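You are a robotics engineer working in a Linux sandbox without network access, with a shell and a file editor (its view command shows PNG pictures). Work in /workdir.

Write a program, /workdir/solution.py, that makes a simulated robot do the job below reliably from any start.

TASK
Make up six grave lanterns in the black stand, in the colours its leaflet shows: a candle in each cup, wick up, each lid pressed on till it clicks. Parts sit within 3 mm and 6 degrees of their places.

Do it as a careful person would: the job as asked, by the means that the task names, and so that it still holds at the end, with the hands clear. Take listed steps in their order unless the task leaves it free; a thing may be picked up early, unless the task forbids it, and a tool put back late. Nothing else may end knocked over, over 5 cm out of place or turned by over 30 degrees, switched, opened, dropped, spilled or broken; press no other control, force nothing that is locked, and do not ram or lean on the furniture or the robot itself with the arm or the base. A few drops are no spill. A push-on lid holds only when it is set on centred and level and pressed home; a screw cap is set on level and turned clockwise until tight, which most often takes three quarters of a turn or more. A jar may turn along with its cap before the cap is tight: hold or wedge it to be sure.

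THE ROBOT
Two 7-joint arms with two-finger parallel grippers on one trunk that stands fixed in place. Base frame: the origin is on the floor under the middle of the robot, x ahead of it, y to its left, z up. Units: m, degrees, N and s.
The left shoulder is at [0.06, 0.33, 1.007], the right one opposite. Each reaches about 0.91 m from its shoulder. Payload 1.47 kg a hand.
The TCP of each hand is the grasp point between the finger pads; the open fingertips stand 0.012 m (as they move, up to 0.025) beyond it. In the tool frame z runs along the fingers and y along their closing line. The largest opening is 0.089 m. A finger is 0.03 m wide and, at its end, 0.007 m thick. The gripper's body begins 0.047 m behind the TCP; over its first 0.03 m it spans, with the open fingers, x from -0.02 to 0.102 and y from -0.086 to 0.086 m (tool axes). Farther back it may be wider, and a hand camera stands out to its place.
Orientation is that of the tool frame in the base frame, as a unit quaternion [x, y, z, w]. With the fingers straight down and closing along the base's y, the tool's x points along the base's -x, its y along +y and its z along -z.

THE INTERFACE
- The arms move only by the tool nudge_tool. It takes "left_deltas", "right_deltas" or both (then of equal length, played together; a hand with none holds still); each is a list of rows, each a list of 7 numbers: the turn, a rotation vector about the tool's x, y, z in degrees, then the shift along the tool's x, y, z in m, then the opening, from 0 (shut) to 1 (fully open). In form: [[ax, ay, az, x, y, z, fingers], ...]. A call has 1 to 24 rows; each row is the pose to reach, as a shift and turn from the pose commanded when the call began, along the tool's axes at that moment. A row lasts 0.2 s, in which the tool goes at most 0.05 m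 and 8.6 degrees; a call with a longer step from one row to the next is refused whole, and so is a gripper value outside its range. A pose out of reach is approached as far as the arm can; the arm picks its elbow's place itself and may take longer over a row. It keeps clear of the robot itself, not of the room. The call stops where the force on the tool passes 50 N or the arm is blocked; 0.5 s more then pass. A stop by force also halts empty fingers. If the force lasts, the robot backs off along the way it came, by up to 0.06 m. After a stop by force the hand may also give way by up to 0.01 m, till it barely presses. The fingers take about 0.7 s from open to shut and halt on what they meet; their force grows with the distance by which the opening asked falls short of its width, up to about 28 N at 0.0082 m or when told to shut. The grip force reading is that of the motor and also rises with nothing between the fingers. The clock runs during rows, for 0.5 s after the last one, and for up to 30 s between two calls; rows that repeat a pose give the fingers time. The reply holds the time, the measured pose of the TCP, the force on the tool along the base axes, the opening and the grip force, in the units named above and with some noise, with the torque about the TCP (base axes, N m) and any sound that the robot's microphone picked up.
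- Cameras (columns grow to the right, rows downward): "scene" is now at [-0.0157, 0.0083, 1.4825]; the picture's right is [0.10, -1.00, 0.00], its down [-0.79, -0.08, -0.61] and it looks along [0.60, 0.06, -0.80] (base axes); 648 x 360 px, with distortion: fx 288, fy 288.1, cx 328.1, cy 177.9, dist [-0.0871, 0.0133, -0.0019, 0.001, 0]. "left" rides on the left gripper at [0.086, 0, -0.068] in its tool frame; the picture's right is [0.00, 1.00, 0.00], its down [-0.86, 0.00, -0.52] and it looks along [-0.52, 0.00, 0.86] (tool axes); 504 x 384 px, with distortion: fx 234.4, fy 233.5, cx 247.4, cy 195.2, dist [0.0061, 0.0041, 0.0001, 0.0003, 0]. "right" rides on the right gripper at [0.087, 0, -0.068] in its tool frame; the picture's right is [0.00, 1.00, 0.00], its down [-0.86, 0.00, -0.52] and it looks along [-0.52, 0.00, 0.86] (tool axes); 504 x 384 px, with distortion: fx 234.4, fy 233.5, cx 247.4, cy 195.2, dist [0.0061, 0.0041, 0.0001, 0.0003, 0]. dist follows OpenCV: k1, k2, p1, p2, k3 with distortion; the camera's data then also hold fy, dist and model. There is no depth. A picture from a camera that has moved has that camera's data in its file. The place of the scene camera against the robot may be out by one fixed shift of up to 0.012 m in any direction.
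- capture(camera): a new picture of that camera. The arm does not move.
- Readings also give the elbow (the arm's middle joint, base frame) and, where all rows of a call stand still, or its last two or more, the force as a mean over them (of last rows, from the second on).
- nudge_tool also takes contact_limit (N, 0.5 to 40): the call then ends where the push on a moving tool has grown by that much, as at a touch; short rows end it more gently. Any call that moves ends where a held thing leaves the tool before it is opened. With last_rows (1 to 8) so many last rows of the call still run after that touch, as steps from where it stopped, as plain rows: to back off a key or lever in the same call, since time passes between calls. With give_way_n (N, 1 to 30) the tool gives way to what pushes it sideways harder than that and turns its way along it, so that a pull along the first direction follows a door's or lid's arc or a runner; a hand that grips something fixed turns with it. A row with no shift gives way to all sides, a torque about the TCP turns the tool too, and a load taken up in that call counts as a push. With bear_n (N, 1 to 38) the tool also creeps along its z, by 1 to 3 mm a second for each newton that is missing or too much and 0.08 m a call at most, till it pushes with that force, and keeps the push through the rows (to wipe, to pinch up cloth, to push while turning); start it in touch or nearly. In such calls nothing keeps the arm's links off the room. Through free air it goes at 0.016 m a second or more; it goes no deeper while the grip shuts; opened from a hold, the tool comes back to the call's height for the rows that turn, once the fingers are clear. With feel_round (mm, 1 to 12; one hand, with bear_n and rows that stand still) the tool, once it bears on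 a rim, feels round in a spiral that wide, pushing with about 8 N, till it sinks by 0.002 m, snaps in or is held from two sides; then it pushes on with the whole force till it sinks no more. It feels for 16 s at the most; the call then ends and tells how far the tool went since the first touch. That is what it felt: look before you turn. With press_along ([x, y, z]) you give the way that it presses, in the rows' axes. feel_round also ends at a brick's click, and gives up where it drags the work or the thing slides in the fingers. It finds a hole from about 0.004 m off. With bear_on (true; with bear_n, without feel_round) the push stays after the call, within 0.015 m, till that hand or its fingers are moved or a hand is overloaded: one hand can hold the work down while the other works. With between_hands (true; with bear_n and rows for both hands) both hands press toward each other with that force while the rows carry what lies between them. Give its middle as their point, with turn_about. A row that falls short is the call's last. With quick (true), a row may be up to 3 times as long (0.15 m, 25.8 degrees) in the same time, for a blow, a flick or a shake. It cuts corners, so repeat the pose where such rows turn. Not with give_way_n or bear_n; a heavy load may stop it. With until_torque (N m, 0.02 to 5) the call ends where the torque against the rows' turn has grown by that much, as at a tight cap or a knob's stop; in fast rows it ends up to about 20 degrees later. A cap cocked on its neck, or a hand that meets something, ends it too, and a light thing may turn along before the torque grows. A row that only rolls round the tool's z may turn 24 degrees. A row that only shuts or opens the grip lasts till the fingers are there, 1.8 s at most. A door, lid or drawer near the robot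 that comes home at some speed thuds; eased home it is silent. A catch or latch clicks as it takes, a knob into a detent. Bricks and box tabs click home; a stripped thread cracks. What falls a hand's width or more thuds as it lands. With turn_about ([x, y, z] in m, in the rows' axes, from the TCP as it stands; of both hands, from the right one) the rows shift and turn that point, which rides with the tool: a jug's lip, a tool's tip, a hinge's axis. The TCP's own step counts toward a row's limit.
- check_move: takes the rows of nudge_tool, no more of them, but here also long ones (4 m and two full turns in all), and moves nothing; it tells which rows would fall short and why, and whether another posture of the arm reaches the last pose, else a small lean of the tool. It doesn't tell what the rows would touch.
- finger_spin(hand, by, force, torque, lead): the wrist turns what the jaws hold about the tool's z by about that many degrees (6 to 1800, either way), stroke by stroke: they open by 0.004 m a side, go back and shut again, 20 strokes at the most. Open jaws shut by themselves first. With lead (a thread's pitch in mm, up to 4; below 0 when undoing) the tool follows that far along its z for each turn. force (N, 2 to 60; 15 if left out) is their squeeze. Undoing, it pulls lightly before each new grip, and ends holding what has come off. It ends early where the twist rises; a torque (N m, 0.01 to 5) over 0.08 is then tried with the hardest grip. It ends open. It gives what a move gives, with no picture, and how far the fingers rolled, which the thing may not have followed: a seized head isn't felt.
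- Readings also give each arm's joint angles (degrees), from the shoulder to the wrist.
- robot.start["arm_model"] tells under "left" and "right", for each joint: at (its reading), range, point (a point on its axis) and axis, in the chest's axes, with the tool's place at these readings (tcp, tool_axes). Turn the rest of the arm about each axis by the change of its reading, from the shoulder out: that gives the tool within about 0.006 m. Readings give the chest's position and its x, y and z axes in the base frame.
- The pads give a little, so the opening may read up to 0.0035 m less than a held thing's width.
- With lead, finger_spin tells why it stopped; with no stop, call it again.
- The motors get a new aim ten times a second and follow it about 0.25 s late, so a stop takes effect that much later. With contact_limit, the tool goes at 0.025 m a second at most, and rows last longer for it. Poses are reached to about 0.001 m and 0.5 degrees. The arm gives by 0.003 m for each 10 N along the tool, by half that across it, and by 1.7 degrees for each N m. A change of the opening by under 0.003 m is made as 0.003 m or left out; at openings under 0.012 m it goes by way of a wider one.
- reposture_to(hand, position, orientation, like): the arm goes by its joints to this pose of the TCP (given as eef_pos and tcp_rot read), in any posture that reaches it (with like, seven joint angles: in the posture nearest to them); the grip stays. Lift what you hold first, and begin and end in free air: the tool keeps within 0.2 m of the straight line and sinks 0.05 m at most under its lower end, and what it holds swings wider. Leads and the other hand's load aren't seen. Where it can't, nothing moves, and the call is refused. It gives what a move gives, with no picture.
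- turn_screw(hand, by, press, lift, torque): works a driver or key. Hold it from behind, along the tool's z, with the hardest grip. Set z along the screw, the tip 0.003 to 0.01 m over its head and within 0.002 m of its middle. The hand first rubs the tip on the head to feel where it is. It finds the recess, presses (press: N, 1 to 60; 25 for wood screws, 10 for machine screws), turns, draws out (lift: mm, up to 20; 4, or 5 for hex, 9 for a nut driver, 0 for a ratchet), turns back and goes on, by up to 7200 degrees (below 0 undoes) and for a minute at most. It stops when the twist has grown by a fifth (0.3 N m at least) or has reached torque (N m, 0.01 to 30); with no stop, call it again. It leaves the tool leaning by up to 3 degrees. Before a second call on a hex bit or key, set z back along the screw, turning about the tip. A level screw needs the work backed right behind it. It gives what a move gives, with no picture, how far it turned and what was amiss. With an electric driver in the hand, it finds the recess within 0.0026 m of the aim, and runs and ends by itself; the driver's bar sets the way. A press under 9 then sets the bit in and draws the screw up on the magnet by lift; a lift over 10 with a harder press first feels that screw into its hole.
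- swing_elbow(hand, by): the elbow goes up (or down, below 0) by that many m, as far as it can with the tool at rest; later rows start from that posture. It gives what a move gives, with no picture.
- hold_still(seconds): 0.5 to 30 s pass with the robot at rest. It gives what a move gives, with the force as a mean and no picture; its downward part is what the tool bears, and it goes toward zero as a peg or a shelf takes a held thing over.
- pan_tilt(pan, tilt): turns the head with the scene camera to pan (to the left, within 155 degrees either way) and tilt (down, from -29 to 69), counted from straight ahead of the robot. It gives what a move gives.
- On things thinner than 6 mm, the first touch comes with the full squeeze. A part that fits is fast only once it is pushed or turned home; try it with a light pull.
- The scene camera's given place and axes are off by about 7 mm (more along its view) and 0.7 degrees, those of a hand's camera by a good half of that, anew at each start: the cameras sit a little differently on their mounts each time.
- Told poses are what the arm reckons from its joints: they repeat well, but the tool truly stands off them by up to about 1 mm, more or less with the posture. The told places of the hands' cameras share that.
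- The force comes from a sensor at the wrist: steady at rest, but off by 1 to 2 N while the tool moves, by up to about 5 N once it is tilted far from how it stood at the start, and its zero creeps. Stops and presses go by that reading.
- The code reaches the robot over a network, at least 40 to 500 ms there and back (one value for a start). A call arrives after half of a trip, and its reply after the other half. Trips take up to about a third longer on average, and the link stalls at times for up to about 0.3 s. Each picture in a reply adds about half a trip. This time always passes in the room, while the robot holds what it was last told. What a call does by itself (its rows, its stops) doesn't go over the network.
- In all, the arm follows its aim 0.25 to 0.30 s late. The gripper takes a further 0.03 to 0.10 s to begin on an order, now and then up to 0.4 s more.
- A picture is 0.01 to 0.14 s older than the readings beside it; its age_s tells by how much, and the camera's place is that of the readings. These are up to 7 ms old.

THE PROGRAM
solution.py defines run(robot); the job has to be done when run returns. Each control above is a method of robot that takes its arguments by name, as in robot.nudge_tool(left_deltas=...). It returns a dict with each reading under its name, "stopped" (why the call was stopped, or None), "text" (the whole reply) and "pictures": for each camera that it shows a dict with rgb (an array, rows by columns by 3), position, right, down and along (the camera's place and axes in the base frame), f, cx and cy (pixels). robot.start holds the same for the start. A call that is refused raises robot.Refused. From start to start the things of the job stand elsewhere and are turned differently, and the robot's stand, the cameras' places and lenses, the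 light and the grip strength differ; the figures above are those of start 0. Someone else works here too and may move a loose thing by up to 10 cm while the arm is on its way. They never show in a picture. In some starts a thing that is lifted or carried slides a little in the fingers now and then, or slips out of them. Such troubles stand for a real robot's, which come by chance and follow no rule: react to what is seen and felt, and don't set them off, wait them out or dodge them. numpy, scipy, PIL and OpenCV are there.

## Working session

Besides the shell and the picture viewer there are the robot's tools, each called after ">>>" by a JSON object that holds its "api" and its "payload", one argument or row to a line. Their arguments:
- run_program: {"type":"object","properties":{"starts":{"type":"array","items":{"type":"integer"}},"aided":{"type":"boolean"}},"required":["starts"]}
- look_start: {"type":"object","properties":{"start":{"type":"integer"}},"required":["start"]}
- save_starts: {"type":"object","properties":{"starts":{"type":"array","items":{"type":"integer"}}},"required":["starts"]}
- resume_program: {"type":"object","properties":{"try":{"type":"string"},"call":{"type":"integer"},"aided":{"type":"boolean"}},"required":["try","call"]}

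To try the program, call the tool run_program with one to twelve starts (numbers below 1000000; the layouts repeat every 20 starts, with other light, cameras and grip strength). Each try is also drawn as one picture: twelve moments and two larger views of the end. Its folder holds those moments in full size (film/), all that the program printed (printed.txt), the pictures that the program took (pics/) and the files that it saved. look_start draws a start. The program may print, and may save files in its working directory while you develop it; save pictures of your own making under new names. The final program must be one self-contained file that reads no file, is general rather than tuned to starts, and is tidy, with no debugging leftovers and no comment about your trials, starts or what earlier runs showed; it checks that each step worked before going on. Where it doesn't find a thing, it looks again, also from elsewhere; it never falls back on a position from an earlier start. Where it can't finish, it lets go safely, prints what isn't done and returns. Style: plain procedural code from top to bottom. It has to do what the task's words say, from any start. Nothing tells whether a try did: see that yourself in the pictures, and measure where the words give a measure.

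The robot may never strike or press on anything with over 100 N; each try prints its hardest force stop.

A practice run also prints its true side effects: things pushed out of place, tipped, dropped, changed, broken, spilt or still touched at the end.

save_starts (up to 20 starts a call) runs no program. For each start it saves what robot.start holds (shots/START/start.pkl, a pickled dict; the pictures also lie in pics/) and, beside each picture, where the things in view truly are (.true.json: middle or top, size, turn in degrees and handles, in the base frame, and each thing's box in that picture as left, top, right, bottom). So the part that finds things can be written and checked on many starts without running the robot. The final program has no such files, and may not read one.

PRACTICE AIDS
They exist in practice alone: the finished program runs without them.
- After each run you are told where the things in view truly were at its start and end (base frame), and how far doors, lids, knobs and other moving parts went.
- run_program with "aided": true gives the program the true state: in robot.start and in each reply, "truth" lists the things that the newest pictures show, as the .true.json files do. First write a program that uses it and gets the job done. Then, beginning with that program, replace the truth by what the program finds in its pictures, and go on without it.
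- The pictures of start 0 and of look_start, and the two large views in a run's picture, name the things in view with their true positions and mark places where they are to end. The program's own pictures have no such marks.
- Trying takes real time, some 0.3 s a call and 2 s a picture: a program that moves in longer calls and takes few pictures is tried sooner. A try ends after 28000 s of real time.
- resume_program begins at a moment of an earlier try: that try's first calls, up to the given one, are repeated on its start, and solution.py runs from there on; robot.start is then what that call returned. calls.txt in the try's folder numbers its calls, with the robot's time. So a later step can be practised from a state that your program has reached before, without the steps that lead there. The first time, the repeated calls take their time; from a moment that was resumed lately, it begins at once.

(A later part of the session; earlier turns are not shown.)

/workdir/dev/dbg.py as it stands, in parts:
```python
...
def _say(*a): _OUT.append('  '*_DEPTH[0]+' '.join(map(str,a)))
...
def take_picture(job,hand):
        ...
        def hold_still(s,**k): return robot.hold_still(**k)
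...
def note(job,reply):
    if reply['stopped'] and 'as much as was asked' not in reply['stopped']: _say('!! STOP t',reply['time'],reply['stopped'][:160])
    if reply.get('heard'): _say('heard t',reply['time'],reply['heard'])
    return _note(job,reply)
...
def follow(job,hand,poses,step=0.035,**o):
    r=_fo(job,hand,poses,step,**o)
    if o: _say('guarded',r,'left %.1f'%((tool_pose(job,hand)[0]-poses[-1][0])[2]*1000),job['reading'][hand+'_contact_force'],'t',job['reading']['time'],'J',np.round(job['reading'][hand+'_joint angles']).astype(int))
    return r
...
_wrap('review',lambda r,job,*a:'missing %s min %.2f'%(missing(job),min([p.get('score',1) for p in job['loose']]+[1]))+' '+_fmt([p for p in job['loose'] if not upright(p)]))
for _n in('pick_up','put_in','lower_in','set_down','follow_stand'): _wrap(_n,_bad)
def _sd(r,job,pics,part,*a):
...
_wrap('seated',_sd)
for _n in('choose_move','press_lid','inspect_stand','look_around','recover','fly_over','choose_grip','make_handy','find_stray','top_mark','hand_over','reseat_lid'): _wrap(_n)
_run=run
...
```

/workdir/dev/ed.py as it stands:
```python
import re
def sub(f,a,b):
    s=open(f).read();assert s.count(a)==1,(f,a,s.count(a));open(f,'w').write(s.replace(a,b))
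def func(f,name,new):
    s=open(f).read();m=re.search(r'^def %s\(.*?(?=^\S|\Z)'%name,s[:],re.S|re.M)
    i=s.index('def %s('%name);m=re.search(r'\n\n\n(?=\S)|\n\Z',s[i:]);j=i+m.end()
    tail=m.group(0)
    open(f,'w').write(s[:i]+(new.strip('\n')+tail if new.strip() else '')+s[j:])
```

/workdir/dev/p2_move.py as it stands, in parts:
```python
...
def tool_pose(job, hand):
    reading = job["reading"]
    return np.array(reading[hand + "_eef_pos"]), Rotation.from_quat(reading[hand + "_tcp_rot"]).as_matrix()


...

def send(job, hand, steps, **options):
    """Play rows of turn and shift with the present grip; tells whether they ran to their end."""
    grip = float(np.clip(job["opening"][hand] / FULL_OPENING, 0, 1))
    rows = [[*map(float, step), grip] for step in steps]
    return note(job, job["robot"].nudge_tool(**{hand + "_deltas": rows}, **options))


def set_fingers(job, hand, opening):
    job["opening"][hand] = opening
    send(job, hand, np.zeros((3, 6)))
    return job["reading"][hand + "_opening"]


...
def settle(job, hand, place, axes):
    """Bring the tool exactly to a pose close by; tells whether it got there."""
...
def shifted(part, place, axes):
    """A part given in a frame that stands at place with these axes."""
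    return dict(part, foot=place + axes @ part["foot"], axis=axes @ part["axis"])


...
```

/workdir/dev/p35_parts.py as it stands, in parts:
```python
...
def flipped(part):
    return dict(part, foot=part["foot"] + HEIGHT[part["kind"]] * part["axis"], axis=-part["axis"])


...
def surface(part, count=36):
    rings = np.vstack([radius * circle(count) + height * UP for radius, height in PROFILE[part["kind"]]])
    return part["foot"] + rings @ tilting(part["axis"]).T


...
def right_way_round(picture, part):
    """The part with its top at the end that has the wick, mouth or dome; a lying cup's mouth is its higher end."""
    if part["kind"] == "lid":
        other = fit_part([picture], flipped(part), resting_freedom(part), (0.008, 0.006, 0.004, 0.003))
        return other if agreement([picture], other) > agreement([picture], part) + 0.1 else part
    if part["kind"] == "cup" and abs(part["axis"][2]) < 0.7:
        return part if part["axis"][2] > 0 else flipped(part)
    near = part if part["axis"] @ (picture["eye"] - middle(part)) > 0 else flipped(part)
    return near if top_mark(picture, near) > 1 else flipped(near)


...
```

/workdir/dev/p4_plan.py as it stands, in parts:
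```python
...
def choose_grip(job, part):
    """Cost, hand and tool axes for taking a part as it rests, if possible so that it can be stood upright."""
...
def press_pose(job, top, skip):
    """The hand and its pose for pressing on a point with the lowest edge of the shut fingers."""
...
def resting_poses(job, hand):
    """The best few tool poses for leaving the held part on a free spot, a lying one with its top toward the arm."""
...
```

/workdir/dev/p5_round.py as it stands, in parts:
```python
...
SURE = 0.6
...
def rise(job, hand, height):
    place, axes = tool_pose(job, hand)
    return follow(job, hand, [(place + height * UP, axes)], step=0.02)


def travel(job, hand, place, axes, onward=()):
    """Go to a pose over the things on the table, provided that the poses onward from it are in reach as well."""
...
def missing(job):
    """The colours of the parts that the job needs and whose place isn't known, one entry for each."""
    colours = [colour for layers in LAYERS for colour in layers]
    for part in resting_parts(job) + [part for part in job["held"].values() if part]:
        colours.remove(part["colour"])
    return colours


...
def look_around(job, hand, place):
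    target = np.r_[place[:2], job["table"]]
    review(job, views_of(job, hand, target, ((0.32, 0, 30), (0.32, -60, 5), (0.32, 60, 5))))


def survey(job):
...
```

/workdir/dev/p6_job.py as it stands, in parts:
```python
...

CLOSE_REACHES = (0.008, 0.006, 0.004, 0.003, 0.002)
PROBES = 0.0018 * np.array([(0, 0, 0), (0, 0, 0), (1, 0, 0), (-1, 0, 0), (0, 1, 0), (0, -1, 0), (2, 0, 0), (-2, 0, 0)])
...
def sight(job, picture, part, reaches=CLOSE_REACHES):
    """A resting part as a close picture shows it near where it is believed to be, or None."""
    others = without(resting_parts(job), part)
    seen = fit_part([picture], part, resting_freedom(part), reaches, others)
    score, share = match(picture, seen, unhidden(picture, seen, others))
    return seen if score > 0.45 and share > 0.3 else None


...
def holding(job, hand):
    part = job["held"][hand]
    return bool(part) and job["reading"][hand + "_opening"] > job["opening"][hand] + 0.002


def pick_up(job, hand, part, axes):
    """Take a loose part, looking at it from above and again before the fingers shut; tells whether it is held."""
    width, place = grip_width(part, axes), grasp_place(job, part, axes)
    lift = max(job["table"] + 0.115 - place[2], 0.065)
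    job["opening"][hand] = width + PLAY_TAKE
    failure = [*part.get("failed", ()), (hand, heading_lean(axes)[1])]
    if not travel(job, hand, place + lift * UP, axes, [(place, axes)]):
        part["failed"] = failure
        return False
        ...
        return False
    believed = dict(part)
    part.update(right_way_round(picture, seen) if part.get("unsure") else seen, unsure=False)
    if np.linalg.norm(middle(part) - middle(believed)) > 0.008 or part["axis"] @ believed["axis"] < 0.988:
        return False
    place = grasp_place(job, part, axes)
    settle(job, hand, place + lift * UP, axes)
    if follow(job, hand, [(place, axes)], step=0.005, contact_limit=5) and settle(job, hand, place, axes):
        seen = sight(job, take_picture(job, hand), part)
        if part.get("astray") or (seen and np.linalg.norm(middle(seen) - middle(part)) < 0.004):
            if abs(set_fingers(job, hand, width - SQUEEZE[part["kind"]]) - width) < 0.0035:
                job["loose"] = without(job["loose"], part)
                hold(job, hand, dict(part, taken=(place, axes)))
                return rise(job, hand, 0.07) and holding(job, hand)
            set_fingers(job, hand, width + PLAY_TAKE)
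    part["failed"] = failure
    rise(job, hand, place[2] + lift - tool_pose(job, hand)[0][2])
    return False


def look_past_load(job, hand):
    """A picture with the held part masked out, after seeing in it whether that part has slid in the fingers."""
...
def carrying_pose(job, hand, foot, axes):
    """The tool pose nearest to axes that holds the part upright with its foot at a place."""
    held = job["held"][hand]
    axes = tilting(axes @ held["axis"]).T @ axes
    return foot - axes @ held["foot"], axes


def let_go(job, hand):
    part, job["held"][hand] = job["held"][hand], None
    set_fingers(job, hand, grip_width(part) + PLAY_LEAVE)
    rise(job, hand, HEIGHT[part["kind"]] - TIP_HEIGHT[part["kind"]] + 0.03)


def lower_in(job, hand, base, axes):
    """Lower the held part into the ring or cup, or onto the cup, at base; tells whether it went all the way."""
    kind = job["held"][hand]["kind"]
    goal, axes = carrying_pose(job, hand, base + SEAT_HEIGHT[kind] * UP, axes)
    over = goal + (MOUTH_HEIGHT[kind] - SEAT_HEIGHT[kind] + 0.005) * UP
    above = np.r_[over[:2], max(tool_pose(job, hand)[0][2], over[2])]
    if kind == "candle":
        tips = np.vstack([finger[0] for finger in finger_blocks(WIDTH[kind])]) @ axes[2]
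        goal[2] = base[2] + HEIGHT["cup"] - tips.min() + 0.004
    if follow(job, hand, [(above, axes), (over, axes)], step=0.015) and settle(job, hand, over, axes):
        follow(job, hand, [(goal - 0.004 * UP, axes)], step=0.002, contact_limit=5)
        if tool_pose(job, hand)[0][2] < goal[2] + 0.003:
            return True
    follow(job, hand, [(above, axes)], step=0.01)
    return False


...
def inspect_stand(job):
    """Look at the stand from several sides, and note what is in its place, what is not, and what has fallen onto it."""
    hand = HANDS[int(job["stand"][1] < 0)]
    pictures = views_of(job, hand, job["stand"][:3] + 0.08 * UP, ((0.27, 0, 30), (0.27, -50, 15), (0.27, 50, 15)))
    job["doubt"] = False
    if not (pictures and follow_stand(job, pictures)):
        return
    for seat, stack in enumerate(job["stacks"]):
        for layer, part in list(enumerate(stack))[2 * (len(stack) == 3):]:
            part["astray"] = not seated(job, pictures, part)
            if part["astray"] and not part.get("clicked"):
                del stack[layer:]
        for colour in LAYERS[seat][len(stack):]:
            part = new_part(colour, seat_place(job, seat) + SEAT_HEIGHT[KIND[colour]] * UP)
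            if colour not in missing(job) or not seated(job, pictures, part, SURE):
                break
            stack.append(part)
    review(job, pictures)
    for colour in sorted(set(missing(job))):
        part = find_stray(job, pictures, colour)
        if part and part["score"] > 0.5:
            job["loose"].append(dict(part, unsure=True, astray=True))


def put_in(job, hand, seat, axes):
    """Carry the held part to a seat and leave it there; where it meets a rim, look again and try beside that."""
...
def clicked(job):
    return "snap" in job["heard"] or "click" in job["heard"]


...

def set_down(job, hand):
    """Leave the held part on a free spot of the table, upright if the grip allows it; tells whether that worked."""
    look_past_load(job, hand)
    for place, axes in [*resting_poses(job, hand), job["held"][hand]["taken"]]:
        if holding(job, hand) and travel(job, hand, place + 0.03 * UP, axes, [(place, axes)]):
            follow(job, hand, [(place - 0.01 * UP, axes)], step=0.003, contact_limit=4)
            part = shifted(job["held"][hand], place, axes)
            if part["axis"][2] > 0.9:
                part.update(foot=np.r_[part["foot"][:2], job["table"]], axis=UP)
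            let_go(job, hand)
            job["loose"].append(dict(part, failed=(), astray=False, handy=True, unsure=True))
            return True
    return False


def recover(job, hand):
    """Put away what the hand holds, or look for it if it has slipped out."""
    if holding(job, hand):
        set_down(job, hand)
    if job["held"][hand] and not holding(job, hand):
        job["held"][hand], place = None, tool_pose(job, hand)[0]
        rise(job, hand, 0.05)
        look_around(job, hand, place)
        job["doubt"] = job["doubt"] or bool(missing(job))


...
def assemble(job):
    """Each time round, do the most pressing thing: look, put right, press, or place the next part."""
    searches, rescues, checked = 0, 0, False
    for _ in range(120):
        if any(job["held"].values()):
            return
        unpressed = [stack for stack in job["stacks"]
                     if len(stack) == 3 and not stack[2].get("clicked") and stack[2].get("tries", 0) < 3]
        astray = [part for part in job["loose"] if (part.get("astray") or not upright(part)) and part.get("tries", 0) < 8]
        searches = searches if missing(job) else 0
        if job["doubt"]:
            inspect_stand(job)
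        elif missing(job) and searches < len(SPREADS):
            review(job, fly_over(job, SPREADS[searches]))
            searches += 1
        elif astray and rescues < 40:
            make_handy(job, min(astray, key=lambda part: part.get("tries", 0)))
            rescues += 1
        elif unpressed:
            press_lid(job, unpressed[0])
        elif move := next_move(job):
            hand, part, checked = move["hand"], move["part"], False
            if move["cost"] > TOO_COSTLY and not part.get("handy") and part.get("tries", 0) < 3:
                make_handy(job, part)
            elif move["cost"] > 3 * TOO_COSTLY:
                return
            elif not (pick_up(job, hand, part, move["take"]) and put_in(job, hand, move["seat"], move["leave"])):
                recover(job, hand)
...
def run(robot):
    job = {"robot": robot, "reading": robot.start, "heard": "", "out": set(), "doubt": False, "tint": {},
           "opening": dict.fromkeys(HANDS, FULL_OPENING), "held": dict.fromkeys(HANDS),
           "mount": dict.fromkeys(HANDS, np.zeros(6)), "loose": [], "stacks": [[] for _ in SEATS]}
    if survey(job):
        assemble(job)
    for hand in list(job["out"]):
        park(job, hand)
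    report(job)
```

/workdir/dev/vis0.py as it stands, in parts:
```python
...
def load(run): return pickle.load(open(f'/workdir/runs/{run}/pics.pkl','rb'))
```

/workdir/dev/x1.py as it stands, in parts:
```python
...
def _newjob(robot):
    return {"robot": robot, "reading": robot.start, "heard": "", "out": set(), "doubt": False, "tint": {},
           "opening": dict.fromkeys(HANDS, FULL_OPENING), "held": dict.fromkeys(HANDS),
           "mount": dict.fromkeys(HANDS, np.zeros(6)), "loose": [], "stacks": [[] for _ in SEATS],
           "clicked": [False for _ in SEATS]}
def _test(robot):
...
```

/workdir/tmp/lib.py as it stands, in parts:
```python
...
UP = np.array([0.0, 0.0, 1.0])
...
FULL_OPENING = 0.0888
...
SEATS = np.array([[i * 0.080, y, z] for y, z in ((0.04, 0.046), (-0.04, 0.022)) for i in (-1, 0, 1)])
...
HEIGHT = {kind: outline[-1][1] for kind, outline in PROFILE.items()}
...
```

View /workdir/tmp/a.png

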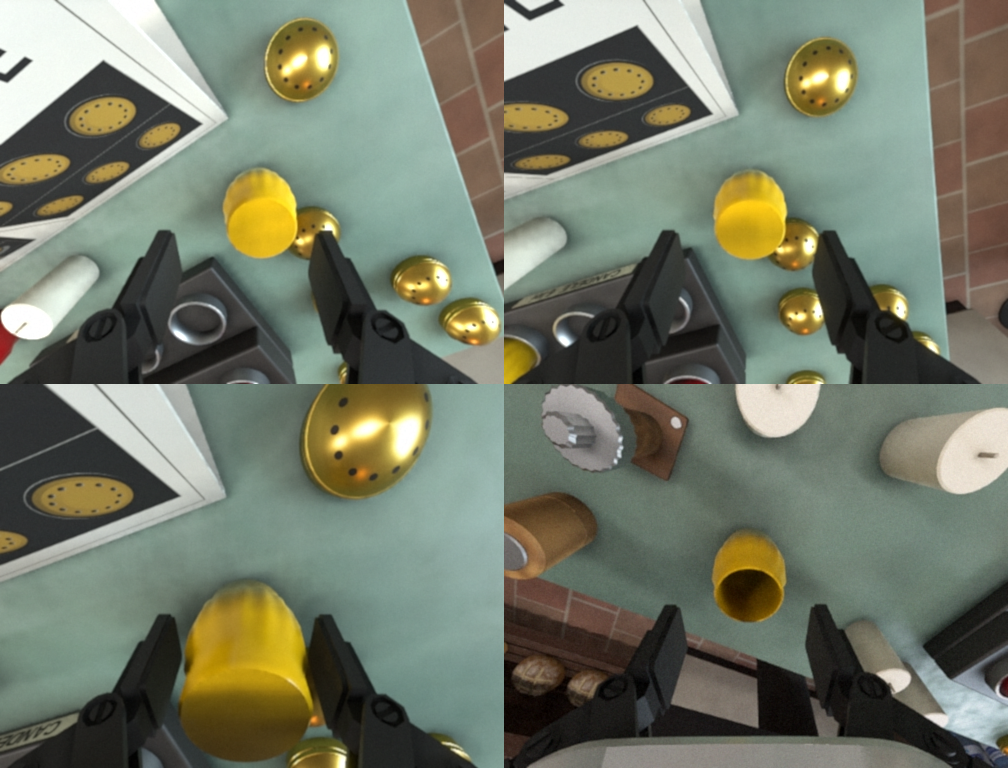

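```bash
cd /workdir/dev; python - <<'E'
import pickle,numpy as np
for r in ('016_start40','016_start45'):
    L=pickle.load(open(f'/workdir/runs/{r}/log.pkl','rb'))
    out=[]
    for i,p in enumerate(L):
        st=pickle.loads(p['state']);h=st['held'][p['cam']]
        if h: out.append((h['kind'][:3],round(p['reading'][p['cam']+'_contact_force'][2]-L[i-1]['reading'][p['cam']+'_contact_force'][2],2)))
    print(out)
L=pickle.load(open(f'/workdir/runs/019_start36/log.pkl','rb'))
for i,p in enumerate(L[112:],112):
    st=pickle.loads(p['state']);h=st['held'][p['cam']]
    print(i,p['tag'],h and h['kind'],p['reading'][p['cam']+'_contact_force'],p['reading'][p['cam']+'_opening'])
E
tail -60 ../runs/019_start36/trace.txt | cut -c1-150
```

```text
[('cup', -0.3), ('cup', -0.4), ('cup', -0.6), ('cup', -0.5), ('cup', 0.1), ('cup', -0.5), ('can', -0.2), ('can', -0.9), ('can', -0.5), ('can', -0.4), ('can', -0.5), ('can', -0.5), ('lid', 0.0), ('lid', 0.1), ('lid', -0.1), ('lid', 0.2), ('lid', 0.0), ('lid', -0.1)]
[('cup', -0.5), ('cup', -0.7), ('cup', -0.5), ('cup', -0.4), ('cup', -0.3), ('cup', -0.6), ('can', -0.5), ('can', -0.5), ('can', -0.8), ('can', -0.8), ('can', -0.8), ('can', -0.6), ('lid', -0.1), ('lid', -0.1), ('lid', -0.3), ('lid', -0.3), ('lid', -0.2), ('lid', -0.2)]
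112 views_of None [0.4, 0.5, -1.4] 0.0888
113 views_of None [0.2, 0.5, -0.9] 0.0888
114 pick_up None [0.6, -0.1, -0.8] 0.0652
115 views_of None [0.6, 0.2, -0.7] 0.0888
116 views_of None [0.9, 0.3, -0.8] 0.0888
117 views_of None [0.5, 0.5, -0.9] 0.0888
118 fly_over None [0.6, 0.2, -1.5] 0.0888
119 fly_over None [0.8, 0.7, -0.8] 0.0888
120 fly_over None [0.5, 0.4, -1.4] 0.0888
121 fly_over None [0.7, 0.4, -1.3] 0.0888
122 fly_over None [0.6, 0.4, -1.5] 0.0888
123 fly_over None [0.5, 0.6, -0.8] 0.0888
124 fly_over None [1.1, 0.1, 0.7] 0.0888
125 fly_over None [1.0, 0.7, 0.7] 0.0888
126 fly_over None [1.1, 0.1, 0.9] 0.0888
127 fly_over None [1.0, 0.2, 1.0] 0.0888
128 fly_over None [1.1, 0.7, 0.9] 0.0888
129 fly_over None [1.2, 0.5, 0.6] 0.0888
130 fly_over None [1.0, 0.6, -1.0] 0.0888
131 fly_over None [0.7, 0.8, -1.0] 0.0888
132 fly_over None [0.7, 0.5, -0.9] 0.0888
133 fly_over None [0.3, 0.5, -1.3] 0.0888
134 fly_over None [0.9, 0.4, -1.2] 0.0888
135 fly_over None [0.5, 0.3, -1.0] 0.0888
136 fly_over None [1.1, 0.4, 0.7] 0.0888
137 fly_over None [1.5, 0.1, 0.3] 0.0888
138 fly_over None [1.0, 0.6, 0.9] 0.0888
139 fly_over None [1.2, 0.2, 1.1] 0.0888
140 fly_over None [1.1, 0.3, 1.1] 0.0888
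141 fly_over None [1.3, 0.6, 0.4] 0.0888
142 fly_over None [1.0, 0.3, -0.9] 0.0888
143 fly_over None [1.0, 0.3, -1.0] 0.0888
144 fly_over None [0.9, 0.1, -1.0] 0.0888
145 fly_over None [0.5, 0.8, -1.3] 0.0888
146 fly_over None [1.1, 0.4, -0.8] 0.0888
147 fly_over None [1.1, 0.4, -1.4] 0.0888
148 fly_over None [1.4, 0.4, 0.8] 0.0888
149 fly_over None [1.8, 0.7, 0.4] 0.0888
150 fly_over None [1.2, 0.4, 0.8] 0.0888
151 fly_over None [1.3, 0.3, 0.8] 0.0888
152 fly_over None [1.3, 0.4, 0.8] 0.0888
153 fly_over None [1.4, 0.8, 0.3] 0.0888
154 pick_up None [1.4, 0.7, 0.3] 0.0648
155 pick_up None [1.5, 0.8, 0.1] 0.0648
156 look_past_load lid [1.4, 0.8, 0.1] 0.0504
157 look_past_load lid [1.3, 0.4, -1.0] 0.0504
158 look_past_load lid [1.2, 0.6, -0.9] 0.0504
    locate_seat  pics[111, 112, 113] 4 -> (523.4,4.0,770.2) | (-0.5,-0.5,0.0) q1.00
    locate_seat  pics[111, 112, 113] 5 -> (533.2,-75.1,770.2) | (1.8,0.0,0.0) q0.74
    locate_seat  pics[111, 112, 113] 0 -> (595.5,91.9,794.2) | (-0.0,-0.0,0.0) q0.97
    locate_seat  pics[111, 112, 113] 1 -> (603.5,11.6,794.2) | (0.1,-0.7,0.0) q0.86
    locate_seat  pics[111, 112, 113] 2 -> (610.9,-66.9,794.2) | (-0.3,0.4,0.0) q0.99
    locate_seat  pics[111, 112, 113] 3 -> (516.0,84.9,770.2) | (0.1,0.8,0.0) q0.96
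    locate_seat  pics[111, 112, 113] 4 -> (523.4,4.0,770.2) | (-0.4,-0.5,0.0) q1.00
    locate_seat  pics[111, 112, 113] 5 -> (533.2,-75.1,770.2) | (1.6,0.1,0.0) q0.74
  seated  pics[111, 112, 113] red@(595.5,91.9,794.2) -> True | a0.97 d0.1
  seated  pics[111, 112, 113] white@(595.5,91.9,798.2) -> True | [1.0, 1.0, 1.0]
  seated  pics[111, 112, 113] blue@(603.4,12.3,794.2) -> True | a0.88 d1.7
  seated  pics[111, 112, 113] red@(611.2,-67.3,794.2) -> True | a0.99 d0.5
  seated  pics[111, 112, 113] white@(611.2,-67.3,798.2) -> True | [1.0, 1.0, 1.0]
  seated  pics[111, 112, 113] yellow@(515.9,84.1,770.2) -> True | a0.96 d0.8
  seated  pics[111, 112, 113] white@(515.9,84.1,774.2) -> True | [1.0, 1.0, 1.0]
  seated  pics[111, 112, 113] red@(523.8,4.5,770.2) -> True | a1.00 d0.7
  seated  pics[111, 112, 113] white@(523.8,4.5,774.2) -> True | [1.0, 1.0, 1.0]
  seated  pics[111, 112, 113] gold@(531.6,-75.2,833.2) -> True | a0.75 d1.8
  review  pics[111, 112, 113] -> None | missing [] min 0.81 [white@(550.5,48.3,790.2)^[-0.44 -0.06  0.9 ] s0.93]
press_lid  [yellow@(531.6,-75.2,770.2) white@(531.6,-75.2,774.2) gold@(531.6,-75.2,833.2)] -> None
  guarded False left 3.8 [0.5, 0.5, -0.3] t 1299.8 J [  9  43  45  82 -31  68  38]
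  bear 3
  bear 3
  bear 3
make_handy  gold@(531.6,-75.2,833.2) -> None
  choose_grip  gold@(531.6,-75.2,833.2) -> [0.600 left h-40/l-10]
  pick_up  left gold@(531.6,-75.2,833.2) h-40/l-10 -> False | !!
    sight -> None | (0.0,0.0,0.0) m0.46/1.00 pic114 !!
    look_around  left (532.1,-75.6,859.6) -> None
      review  pics[115, 116, 117] -> None | missing ['gold'] min 0.81 [white@(550.5,48.3,790.2)^[-0.44 -0.06  0.9 ] s0.93]
  recover  left -> None
  recover  right -> None
fly_over  0.000 -> pics[118, 119, 120, 121, 122, 123, 124, 125, 126, 127, 128, 129]
review  pics[118, 119, 120, 121, 122, 123, 124, 125, 126, 127, 128, 129] -> None | missing ['gold'] min 0.81 [white@(550.5,48.3,790.2)^[-0.44 -0.06  0
fly_over  -0.070 -> pics[130, 131, 132, 133, 134, 135, 136, 137, 138, 139, 140, 141]
review  pics[130, 131, 132, 133, 134, 135, 136, 137, 138, 139, 140, 141] -> None | missing ['gold'] min 0.81 [white@(550.5,48.3,790.2)^[-0.44 -0.06  0
fly_over  0.090 -> pics[142, 143, 144, 145, 146, 147, 148, 149, 150, 151, 152, 153]
review  pics[142, 143, 144, 145, 146, 147, 148, 149, 150, 151, 152, 153] -> None | missing ['gold'] min 0.81 [white@(550.5,48.3,790.2)^[-0.44 -0.06  0
choose_move  1 [1] -> None
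choose_move  2 [0 2 3 4 5] -> right seat5 cost0.0 gold@(533.6,-197.8,747.5) s0.99
pick_up  right gold@(533.6,-197.8,747.5) s0.99 h16/l0 -> True | 
  sight -> gold@(534.3,-196.7,747.6) s0.99 | (0.7,1.1,0.0) m0.97/1.00 pic154
  guarded True left -0.6 [1.6, 1.3, 0.0] t 1506.0 J [-129  -28  144  122   26   37  -18]
  sight -> gold@(533.8,-197.1,747.6) s0.99 | (-0.5,-0.4,-0.0) m0.99/1.00 pic155
put_in  right 5 h48/l0 -> False | !!
  locate_seat  pics[156] 5 -> (532.9,-74.4,770.2) | (1.3,0.7,0.0) q0.48
  lower_in  right (532.9,-74.4,770.2) h48/l-0 -> False | !!
    heard t 1523.7 snap
    guarded False left 7.5 [1.0, 0.2, 1.7] t 1525.9 J [-120  -24  146  109   16   52  -31]
  locate_seat  pics[157] 5 -> None | !!
recover  right -> None
  set_down  right -> False | !!
    !! STOP t 1535.5 stopped in row 10 (right hand): the force on the tool passed its limit at 72 N (the readings are from after the stop); the comman
    !! travel failed  right (511.8,-199.9,802.8) h16/l-0
    !! STOP t 1540.2 stopped in row 3 (right hand): the force on the tool passed its limit at 68 N (the readings are from after the stop); the command
    !! travel failed  right (464.0,-247.8,802.8) h-29/l-0
    !! travel failed  right (439.8,-152.1,802.8) h85/l-0
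    !! STOP t 1560.7 stopped in row 2 (right hand): the force on the tool passed its limit at 54 N (the readings are from after the stop); the command
    !! travel failed  right (512.1,-199.8,802.8) h-64/l-0
    !! travel failed  right (534.3,-196.7,801.7) h16/l0
```

```bash
cd /workdir/dev; cat > /tmp/e.py <<'E'
from ed import *
J='p6_job.py'
func('p2_move.py','send','''
def send(job, hand, steps, **options):
    """Play rows of turn and shift with the present grip; tells whether they ran to their end."""
    grip = float(np.clip(job["opening"][hand] / FULL_OPENING, 0, 1))
    rows = [[*map(float, step), grip] for step in steps]
    try:
        return note(job, job["robot"].nudge_tool(**{hand + "_deltas": rows}, **options))
    except job["robot"].Refused:
        return False
''')
sub('p5_round.py','''(0.32, -60, 5), (0.32, 60, 5))))
''','''(0.32, -60, 5), (0.32, 60, 5))))
    job["doubt"] = job["doubt"] or bool(missing(job))
''')
sub(J,'''        job["doubt"] = job["doubt"] or bool(missing(job))
''','')
sub(J,'return seen if score > 0.45 and share > 0.3','return seen if score > 0.33 and share > 0.3')
sub('p35_parts.py','return part if part["axis"][2] > 0 else flipped(part)\n    near','return part if part["axis"][2] > -0.02 else flipped(part)\n    near')
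sub(J,'def pick_up(job, hand, part, axes):','def pick_up(job, hand, part, axes, height=0.07):')
sub(J,'''        seen = sight(job, take_picture(job, hand), part)
''','''        seen, tare = sight(job, take_picture(job, hand), part), job["reading"][hand + "_contact_force"][2]
''')
sub(J,'''dict(part, taken=(place, axes)))
                return rise(job, hand, 0.07)''','''dict(part, taken=(place, axes), tare=tare))
                return rise(job, hand, height)''')
sub(J,'''        if tool_pose(job, hand)[0][2] < goal[2] + 0.003:''','''        if tool_pose(job, hand)[0][2] < goal[2] + 0.003 or (kind == "lid" and clicked(job)):''')
sub(J,'part["score"] > 0.5:\n            job["loose"]','part["score"] > SURE:\n            job["loose"]')
func(J,'press_lid','''
def press_lid(job, seat):
    """Press on the top of a lid with shut fingers, harder each time, till it clicks; tells whether it did."""
    lid = job["stacks"][seat][2]
    hand, place, axes = press_pose(job, lid["foot"] + HEIGHT["lid"] * UP, job["stacks"][seat])
    job["opening"][hand] = 0.0
    if not travel(job, hand, place + 0.03 * UP, axes, [(place, axes)]):
        return False
    set_fingers(job, hand, 0.0)
    job["heard"] = ""
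    if settle(job, hand, place + 0.010 * UP, axes):
        touched = not follow(job, hand, [(place - 0.005 * UP, axes)], step=0.002, contact_limit=4)
        if touched and tool_pose(job, hand)[0][2] < place[2] + 0.004:
            for force in (15, 25, 38):
                if not clicked(job):
                    send(job, hand, np.zeros((8, 6)), bear_n=force, press_along=(-axes[2]).tolist())
    follow(job, hand, [(place + 0.04 * UP, axes)], step=0.015)
    lid["clicked"] = clicked(job)
    return lid["clicked"]


def reseat_lid(job, seat):
    """Try a silent lid with a light pull: if its lantern comes along it is fast, and otherwise it is set on anew."""
    stack = job["stacks"][seat]
    lid = stack[2]
    lid["astray"] = True
    _, hand, axes = choose_grip(job, lid)
    lifted = pick_up(job, hand, lid, axes, LIGHT_PULL)
    note(job, job["robot"].hold_still(seconds=1.0))
    if lifted and job["held"][hand]["tare"] - job["reading"][hand + "_contact_force"][2] > LANTERN_WEIGHT / 2:
        rise(job, hand, -LIGHT_PULL)
        let_go(job, hand)
        lid["clicked"] = True
    elif job["held"][hand]:
        stack.pop()
        if not (rise(job, hand, 0.04) and put_in(job, hand, seat, axes)):
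            recover(job, hand)


def fasten_lid(job, seat):
    """Press a lid home; if it stays silent, have it looked at, and set it on anew every second time."""
    job["presses"][seat] += 1
    if not press_lid(job, seat):
        if job["presses"][seat] % 2 == 0:
            reseat_lid(job, seat)
        job["doubt"] = True
''')
sub(J,'''CLOSE_REACHES = (''','''LIGHT_PULL, LANTERN_WEIGHT = 0.007, 1.3
CLOSE_REACHES = (''')
func(J,'set_down','''
def set_down(job, hand):
    """Leave the held part on a free spot of the table, upright if the grip allows it."""
    look_past_load(job, hand)
    for place, axes in [*resting_poses(job, hand), job["held"][hand]["taken"]]:
        if not holding(job, hand) or travel(job, hand, place + 0.05 * UP, axes, [(place, axes)]):
            break
    here, axes = tool_pose(job, hand)
    bottom = np.r_[here[:2], place[2] - 0.02]
    if holding(job, hand) and not follow(job, hand, [(bottom, axes)], step=0.003, contact_limit=4):
        part = shifted(job["held"][hand], *tool_pose(job, hand))
        if part["axis"][2] > 0.9:
            part.update(foot=np.r_[part["foot"][:2], job["table"]], axis=UP)
        part["foot"] += (job["table"] - surface(part)[:, 2].min()) * UP
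        let_go(job, hand)
        job["loose"].append(dict(part, failed=(), astray=False, handy=True, unsure=True))
''')
sub(J,'''        unpressed = [stack for stack in job["stacks"]
                     if len(stack) == 3 and not stack[2].get("clicked") and stack[2].get("tries", 0) < 3]
''','''        unpressed = [seat for seat, stack in enumerate(job["stacks"])
                     if len(stack) == 3 and not stack[2].get("clicked") and job["presses"][seat] < 5]
''')
sub(J,'part.get("tries", 0) < 8]','part.get("tries", 0) < 12]')
sub(J,'            press_lid(job, unpressed[0])','            fasten_lid(job, unpressed[0])')
sub(J,'''"loose": [], "stacks": [[] for _ in SEATS]}''','''"loose": [], "stacks": [[] for _ in SEATS],
           "presses": [0] * len(SEATS)}''')
sub('dbg.py',"'lower_in','set_down','follow_stand'","'lower_in','press_lid','follow_stand'")
sub('dbg.py',"'choose_move','press_lid',","'choose_move','set_down',")
E
python /tmp/e.py 2>&1 || PYTHONPATH=. python /tmp/e.py
cat > x5.py <<'E'
# lid 1 is pressed too lightly twice; lid 3's click is not heard; lid 5 is let go 6 mm off
_soft=[6];_n=[0];_deaf=[None]
_s2=send
def send(job,hand,steps,**o):
    if 'bear_n' in o and _soft[0]>0: _soft[0]-=1;o['bear_n']=3
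    r=_s2(job,hand,steps,**o)
    if 'snap' in str(job['reading'].get('heard')):
        _n[0]+=1
        if _n[0]==3: job['heard']='';_say('!! DEAF')
    return r
_li=lower_in;_off=[1]
def lower_in(job,hand,base,axes):
    if _n[0]==4 and _off[0] and job['held'][hand]['kind']=='lid':
        _off[0]=0;_say('!! OFFSET');_li(job,hand,base+[.007,0,0],axes)
        g,a=carrying_pose(job,hand,base+[.007,0,.0715],axes);follow(job,hand,[(g,a)],step=.005);return True
    return _li(job,hand,base,axes)
E
./build.sh dbg.py x5.py
```

```text
Traceback (most recent call last):
  File "/tmp/e.py", line 1, in <module>
    from ed import *
ModuleNotFoundError: No module named 'ed'
1643 ../solution.py
```

>>> {"api": "run_program", "payload": {
  "starts": [11,13,15],
  "aided": true
}}

```text
start 11: the program ran to its end; ended at 1241 s after 833 calls; force stops 0; side effects: none; picture: runs/020_start11/film.png
truly, at the start (base frame, m): lantern stand middle [0.655, -0.01, 0.771], turned -83.0 degrees; red lantern cup middle [0.717, 0.276, 0.777], turned 138.0 degrees; wax candle middle [0.48, 0.325, 0.778], turned -141.0 degrees; blue lantern cup middle [0.58, 0.17, 0.777], turned -91.0 degrees; wax candle middle [0.502, 0.25, 0.778], turned -31.0 degrees; red lantern cup middle [0.576, 0.359, 0.777], turned -138.0 degrees; wax candle middle [0.727, -0.23, 0.778], turned -95.0 degrees; yellow lantern cup middle [0.599, 0.273, 0.777], turned -92.0 degrees; wax candle middle [0.735, -0.307, 0.778], turned 95.0 degrees; red lantern cup middle [0.507, -0.038, 0.777], turned -62.0 degrees; wax candle middle [0.459, 0.043, 0.778], turned 167.0 degrees; yellow lantern cup middle [0.496, 0.122, 0.777], turned -66.0 degrees; wax candle middle [0.475, -0.111,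 0.778], turned 84.0 degrees; lantern lid middle [0.466, -0.184, 0.756], turned -102.0 degrees; lantern lid middle [0.489, -0.298, 0.756], turned -166.0 degrees; lantern lid middle [0.587, -0.202, 0.756], turned 88.0 degrees
truly, at the end (base frame, m): lantern stand middle [0.655, -0.01, 0.771], turned -83.0 degrees; red lantern cup middle [0.685, 0.075, 0.823], turned 81.0 degrees; blue lantern cup middle [0.695, -0.005, 0.823], turned -67.0 degrees; red lantern cup middle [0.616, -0.015, 0.799], turned 137.0 degrees; yellow lantern cup middle [0.606, 0.065, 0.799], turned -122.0 degrees; red lantern cup middle [0.705, -0.084, 0.823], turned -65.0 degrees; wax candle middle [0.684, 0.074, 0.828], turned 141.0 degrees; yellow lantern cup middle [0.625, -0.094, 0.799], turned -90.0 degrees; lantern lid middle [0.761, 0.067, 0.757], turned -72.0 degrees; lantern lid middle [0.606, 0.065, 0.84], turned -123.0 degrees; lantern lid middle [0.705, -0.084, 0.864], turned 15.0 degrees; lantern lid middle [0.616, -0.015, 0.84], turned -77.0 degrees; lantern lid middle [0.625, -0.094, 0.84], turned -11.0 degrees; lantern lid middle [0.695, -0.005, 0.864], turned -41.0 degrees; pressing plate middle [0.495, 0.589, 0.764], turned -89.0 degrees; pressing block middle [0.483, 0.484, 0.773], turned -89.0 degrees
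Not done: lantern 1 of the upper tier lacks its lid; the lid of lantern 3 of the lower tier has not clicked.
lower_in  left (614.6,-15.6,763.8) h-32/l10 -> False | !!
press_lid  3 -> False | !!
press_lid  3 -> False | !!
press_lid  5 -> False | !!
!! DEAF
press_lid  5 -> False | !!
pick_up  right gold@(625.1,-94.5,826.8) h20/l-10 0.007 -> False | !!
press_lid  5 -> False | !!
press_lid  5 -> False | !!
pick_up  right gold@(625.1,-94.5,826.8) h20/l-10 0.007 -> False | !!
press_lid  5 -> False | !!
!! OFFSET
lower_in  left (691.4,73.0,787.8) h-72/l0 -> False | !!
seated  pics[113] gold@(684.4,73.0,850.8) -> False | a0.00 d0.0 !!
seated  pics[114, 115, 116] gold@(685.0,74.3,850.8) -> False | a0.00 d0.0 !!
!! unreachable right [(598.1,-40.7,988.7) h28/l30] [ -2.  63.  62.  46. -48.  87. -44.]
cpu 48 pics 124

start 13: the program ran to its end; ended at 1322 s after 784 calls; force stops 0; side effects: none; picture: runs/020_start13/film.png
truly, at the start (base frame, m): lantern stand middle [0.629, 0.1, 0.763], turned -85.0 degrees; red lantern cup middle [0.464, 0.361, 0.769], turned -96.0 degrees; wax candle middle [0.675, 0.412, 0.77], turned -17.0 degrees; blue lantern cup middle [0.481, 0.144, 0.769], turned 50.0 degrees; wax candle middle [0.768, 0.407, 0.77], turned -73.0 degrees; red lantern cup middle [0.473, 0.254, 0.769], turned 47.0 degrees; wax candle middle [0.722, -0.129, 0.77], turned 175.0 degrees; yellow lantern cup middle [0.579, 0.445, 0.769], turned -167.0 degrees; wax candle middle [0.552, -0.133, 0.77], turned 55.0 degrees; red lantern cup middle [0.676, 0.291, 0.769], turned -116.0 degrees; wax candle middle [0.583, 0.346, 0.77], turned 58.0 degrees; yellow lantern cup middle [0.479, 0.47, 0.769], turned 113.0 degrees; wax candle middle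 [0.561, -0.206, 0.77], turned 127.0 degrees; lantern lid middle [0.479, 0.001, 0.748], turned 152.0 degrees; lantern lid middle [0.632, -0.207, 0.748], turned 95.0 degrees; lantern lid middle [0.468, -0.207, 0.748], turned -28.0 degrees
truly, at the end (base frame, m): lantern stand middle [0.629, 0.1, 0.763], turned -85.0 degrees; red lantern cup middle [0.663, 0.183, 0.815], turned -165.0 degrees; blue lantern cup middle [0.67, 0.104, 0.815], turned 38.0 degrees; wax candle middle [0.678, 0.025, 0.82], turned -130.0 degrees; red lantern cup middle [0.677, 0.024, 0.815], turned 52.0 degrees; yellow lantern cup middle [0.596, 0.018, 0.791], turned 149.0 degrees; red lantern cup middle [0.59, 0.098, 0.791], turned -176.0 degrees; yellow lantern cup middle [0.584, 0.177, 0.791], turned 118.0 degrees; lantern lid middle [0.584, 0.177, 0.833], turned 154.0 degrees; lantern lid middle [0.59, 0.098, 0.833], turned 142.0 degrees; lantern lid middle [0.663, 0.183, 0.857], turned -39.0 degrees; lantern lid middle [0.596, 0.018, 0.833], turned 121.0 degrees; lantern lid middle [0.67, 0.104, 0.857], turned 13.0 degrees; lantern lid middle [0.744, 0.033, 0.758], turned 122.0 degrees; press spindle middle [0.572, 0.537, 0.783], turned -89.0 degrees; pressing block middle [0.482, 0.576, 0.765], turned -89.0 degrees
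Not done: lantern 3 of the upper tier lacks its lid.
press_lid  4 -> False | !!
press_lid  4 -> False | !!
press_lid  0 -> False | !!
!! DEAF
press_lid  0 -> False | !!
!! OFFSET
lower_in  right (683.6,24.5,780.9) h60/l15 -> False | !!
seated  pics[103] gold@(676.6,24.5,843.9) -> False | a0.00 d0.0 !!
seated  pics[104, 105, 106] gold@(676.2,24.6,843.9) -> False | a0.00 d7.5 !!
!! slid pic 109 (-2.0,-0.4,1.1) 0.1 deg
cpu 44 pics 117

start 15: the program ran to its end; ended at 1184 s after 748 calls; force stops 0; side effects: none; picture: runs/020_start15/film.png
truly, at the start (base frame, m): lantern stand middle [0.626, 0.084, 0.773], turned -85.0 degrees; red lantern cup middle [0.461, 0.499, 0.779], turned 52.0 degrees; wax candle middle [0.85, 0.361, 0.78], turned -152.0 degrees; blue lantern cup middle [0.529, 0.351, 0.779], turned 72.0 degrees; wax candle middle [0.613, 0.349, 0.78], turned -69.0 degrees; red lantern cup middle [0.476, 0.227, 0.779], turned -75.0 degrees; wax candle middle [0.743, -0.197, 0.78], turned 82.0 degrees; yellow lantern cup middle [0.603, 0.43, 0.779], turned -70.0 degrees; wax candle middle [0.664, -0.233, 0.78], turned 158.0 degrees; red lantern cup middle [0.644, 0.271, 0.779], turned -86.0 degrees; wax candle middle [0.413, 0.01, 0.78], turned 13.0 degrees; yellow lantern cup middle [0.761, 0.381, 0.779], turned 12.0 degrees; wax candle middle [0.525, -0.089, 0.78], turned 138.0 degrees; lantern lid middle [0.477, 0.089, 0.758], turned -40.0 degrees; lantern lid middle [0.387, -0.184, 0.758], turned -179.0 degrees; lantern lid middle [0.411, -0.061, 0.758], turned 175.0 degrees
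truly, at the end (base frame, m): lantern stand middle [0.626, 0.084, 0.773], turned -85.0 degrees; red lantern cup middle [0.586, 0.081, 0.801], turned -8.0 degrees; wax candle middle [0.673, 0.007, 0.83], turned 171.0 degrees; blue lantern cup middle [0.666, 0.087, 0.825], turned -2.0 degrees; red lantern cup middle [0.673, 0.008, 0.825], turned -68.0 degrees; yellow lantern cup middle [0.593, 0.0, 0.801], turned -91.0 degrees; red lantern cup middle [0.659, 0.167, 0.825], turned -164.0 degrees; yellow lantern cup middle [0.579, 0.16, 0.801], turned -1.0 degrees; lantern lid middle [0.734, 0.1, 0.762], turned -83.0 degrees; lantern lid middle [0.593, 0.0, 0.842], turned -154.0 degrees; lantern lid middle [0.579, 0.16, 0.842], turned -175.0 degrees; lantern lid middle [0.659, 0.167, 0.866], turned 128.0 degrees; lantern lid middle [0.666, 0.087, 0.866], turned 16.0 degrees; lantern lid middle [0.586, 0.081, 0.842], turned 139.0 degrees; press spindle middle [0.574, 0.534, 0.792], turned -94.0 degrees; pressing block middle [0.487, 0.581, 0.775], turned -94.0 degrees
Not done: lantern 3 of the upper tier lacks its lid.
press_lid  5 -> False | !!
press_lid  5 -> False | !!
!! slid pic 75 (-5.2,-0.1,-0.9) 0.2 deg
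press_lid  0 -> False | !!
!! DEAF
press_lid  0 -> False | !!
!! OFFSET
lower_in  left (672.0,87.5,789.9) h-72/l5 -> False | !!
seated  pics[103] gold@(665.0,87.5,852.9) -> False | a0.00 d0.0 !!
seated  pics[104, 105, 106] gold@(666.0,87.5,852.9) -> False | a0.00 d1.8 !!
cpu 47 pics 114
```

```bash
cd /workdir/runs; for s in 11 13 15; do echo == $s; awk '/OFFSET/{f=1} f' 020_start$s/trace.txt | grep -vE "locate_seat|  seated" | cut -c1-150 | uniq | head -24; done; grep -A12 "^reseat" 020_start11/trace.txt | grep -vE "locate_seat" | cut -c1-150
```

```text
== 11
  !! OFFSET
  lower_in  left (691.4,73.0,787.8) h-72/l0 -> False | !!
    guarded False left 9.8 [-0.1, -0.4, 0.1] t 1119.9 J [ -3  60  53  56 -44  81 -33]
inspect_stand  -> None
  follow_stand  pics[114, 115, 116] -> True | 
  review  pics[114, 115, 116] -> None | missing [] min 0.97 [gold@(759.2,67.4,770.2)^[ 0.  0. -1.] s0.99]
make_handy  gold@(759.2,67.4,770.2)^[ 0.  0. -1.] s0.99 -> None
  choose_grip  gold@(759.2,67.4,770.2)^[ 0.  0. -1.] s0.99 -> [22.744 left h-170/l-10]
  recover  left -> None
  recover  right -> None
make_handy  gold@(759.2,67.4,770.2)^[ 0.  0. -1.] s0.99 -> None
  choose_grip  gold@(759.2,67.4,770.2)^[ 0.  0. -1.] s0.99 -> [22.744 left h-170/l-10]
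  recover  left -> None
  recover  right -> None
make_handy  gold@(759.2,67.4,770.2)^[ 0.  0. -1.] s0.99 -> None
  choose_grip  gold@(759.2,67.4,770.2)^[ 0.  0. -1.] s0.99 -> [22.744 left h-170/l-10]
  recover  left -> None
  recover  right -> None
make_handy  gold@(759.2,67.4,770.2)^[ 0.  0. -1.] s0.99 -> None
  choose_grip  gold@(759.2,67.4,770.2)^[ 0.  0. -1.] s0.99 -> [22.744 left h-170/l-10]
  recover  left -> None
  recover  right -> None
make_handy  gold@(759.2,67.4,770.2)^[ 0.  0. -1.] s0.99 -> None
  choose_grip  gold@(759.2,67.4,770.2)^[ 0.  0. -1.] s0.99 -> [22.744 left h-170/l-10]
== 13
  !! OFFSET
  lower_in  right (683.6,24.5,780.9) h60/l15 -> False | !!
    guarded False left 10.6 [-0.9, 0.3, 0.6] t 1145.9 J [ -8  65  66  67 -55  65  -9]
inspect_stand  -> None
  follow_stand  pics[104, 105, 106] -> True | 
  review  pics[104, 105, 106] -> None | missing [] min 0.89 [gold@(742.0,34.6,763.0)^[ 0.  0. -1.] s0.89]
make_handy  gold@(742.0,34.6,763.0)^[ 0.  0. -1.] s0.89 -> None
  choose_grip  gold@(742.0,34.6,763.0)^[ 0.  0. -1.] s0.89 -> [26.674 left h180/l-10]
  recover  left -> None
  recover  right -> None
make_handy  gold@(742.0,34.6,763.0)^[ 0.  0. -1.] s0.89 -> None
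  choose_grip  gold@(742.0,34.6,763.0)^[ 0.  0. -1.] s0.89 -> [26.674 left h180/l-10]
  recover  left -> None
  recover  right -> None
make_handy  gold@(742.0,34.6,763.0)^[ 0.  0. -1.] s0.89 -> None
  choose_grip  gold@(742.0,34.6,763.0)^[ 0.  0. -1.] s0.89 -> [26.674 left h180/l-10]
  recover  left -> None
  recover  right -> None
make_handy  gold@(742.0,34.6,763.0)^[ 0.  0. -1.] s0.89 -> None
  choose_grip  gold@(742.0,34.6,763.0)^[ 0.  0. -1.] s0.89 -> [26.674 left h180/l-10]
  recover  left -> None
  recover  right -> None
make_handy  gold@(742.0,34.6,763.0)^[ 0.  0. -1.] s0.89 -> None
  choose_grip  gold@(742.0,34.6,763.0)^[ 0.  0. -1.] s0.89 -> [26.674 left h180/l-10]
== 15
  !! OFFSET
  lower_in  left (672.0,87.5,789.9) h-72/l5 -> False | !!
    guarded False left 10.6 [0.2, 0.3, 0.3] t 1060.3 J [-17  60  67  72 -52  76 -26]
inspect_stand  -> None
  follow_stand  pics[104, 105, 106] -> True | 
  review  pics[104, 105, 106] -> None | missing [] min 0.92 [gold@(730.1,98.7,771.8)^[ 0.  0. -1.] s0.93]
make_handy  gold@(730.1,98.7,771.8)^[ 0.  0. -1.] s0.93 -> None
  choose_grip  gold@(730.1,98.7,771.8)^[ 0.  0. -1.] s0.93 -> [20.086 left h0/l0]
  recover  left -> None
  recover  right -> None
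make_handy  gold@(730.1,98.7,771.8)^[ 0.  0. -1.] s0.93 -> None
  choose_grip  gold@(730.1,98.7,771.8)^[ 0.  0. -1.] s0.93 -> [20.086 left h0/l0]
  recover  left -> None
  recover  right -> None
make_handy  gold@(730.1,98.7,771.8)^[ 0.  0. -1.] s0.93 -> None
  choose_grip  gold@(730.1,98.7,771.8)^[ 0.  0. -1.] s0.93 -> [20.086 left h0/l0]
  recover  left -> None
  recover  right -> None
make_handy  gold@(730.1,98.7,771.8)^[ 0.  0. -1.] s0.93 -> None
  choose_grip  gold@(730.1,98.7,771.8)^[ 0.  0. -1.] s0.93 -> [20.086 left h0/l0]
  recover  left -> None
  recover  right -> None
make_handy  gold@(730.1,98.7,771.8)^[ 0.  0. -1.] s0.93 -> None
  choose_grip  gold@(730.1,98.7,771.8)^[ 0.  0. -1.] s0.93 -> [20.086 left h0/l0]
reseat_lid  3 -> None
  choose_grip  gold@(605.1,64.1,826.8) -> [0.600 left h-30/l-10]
  pick_up  left gold@(605.1,64.1,826.8) h-30/l-10 0.007 -> True | 
    sight -> gold@(607.2,63.0,826.9) | (2.1,-1.1,0.1) m0.66/1.00 pic74
    guarded True left -0.1 [-0.3, -0.1, -0.3] t 698.2 J [ -9  60  62  71 -48  87  20]
    sight -> gold@(605.8,64.0,826.9) | (-1.4,1.0,0.1) m0.69/1.00 pic75
  put_in  left 3 h-30/l-10 -> True | 
    lower_in  left (606.1,63.6,763.8) h-30/l-10 -> True | 
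      guarded False left 4.4 [-0.4, -0.1, 0.4] t 720.3 J [ -9  60  63  72 -48  87  20]
    seated  pics[77] gold@(606.1,63.6,826.8) -> True | a0.68 d1.8
inspect_stand  -> None
  follow_stand  pics[78, 79, 80] -> True | 
--
reseat_lid  5 -> None
  choose_grip  gold@(625.1,-94.5,826.8) -> [0.600 right h20/l-10]
  pick_up  right gold@(625.1,-94.5,826.8) h20/l-10 0.007 -> False | !!
    sight -> gold@(635.4,-91.2,826.9) | (10.2,3.3,0.1) m0.38/1.00 pic92
inspect_stand  -> None
  follow_stand  pics[93, 94, 95] -> True | 
--
reseat_lid  5 -> None
  choose_grip  gold@(625.1,-94.5,826.8) -> [0.600 right h20/l-10]
  pick_up  right gold@(625.1,-94.5,826.8) h20/l-10 0.007 -> False | !!
    sight -> gold@(635.3,-90.8,826.9) | (10.2,3.7,0.0) m0.42/1.00 pic99
inspect_stand  -> None
  follow_stand  pics[100, 101, 102] -> True | 
```

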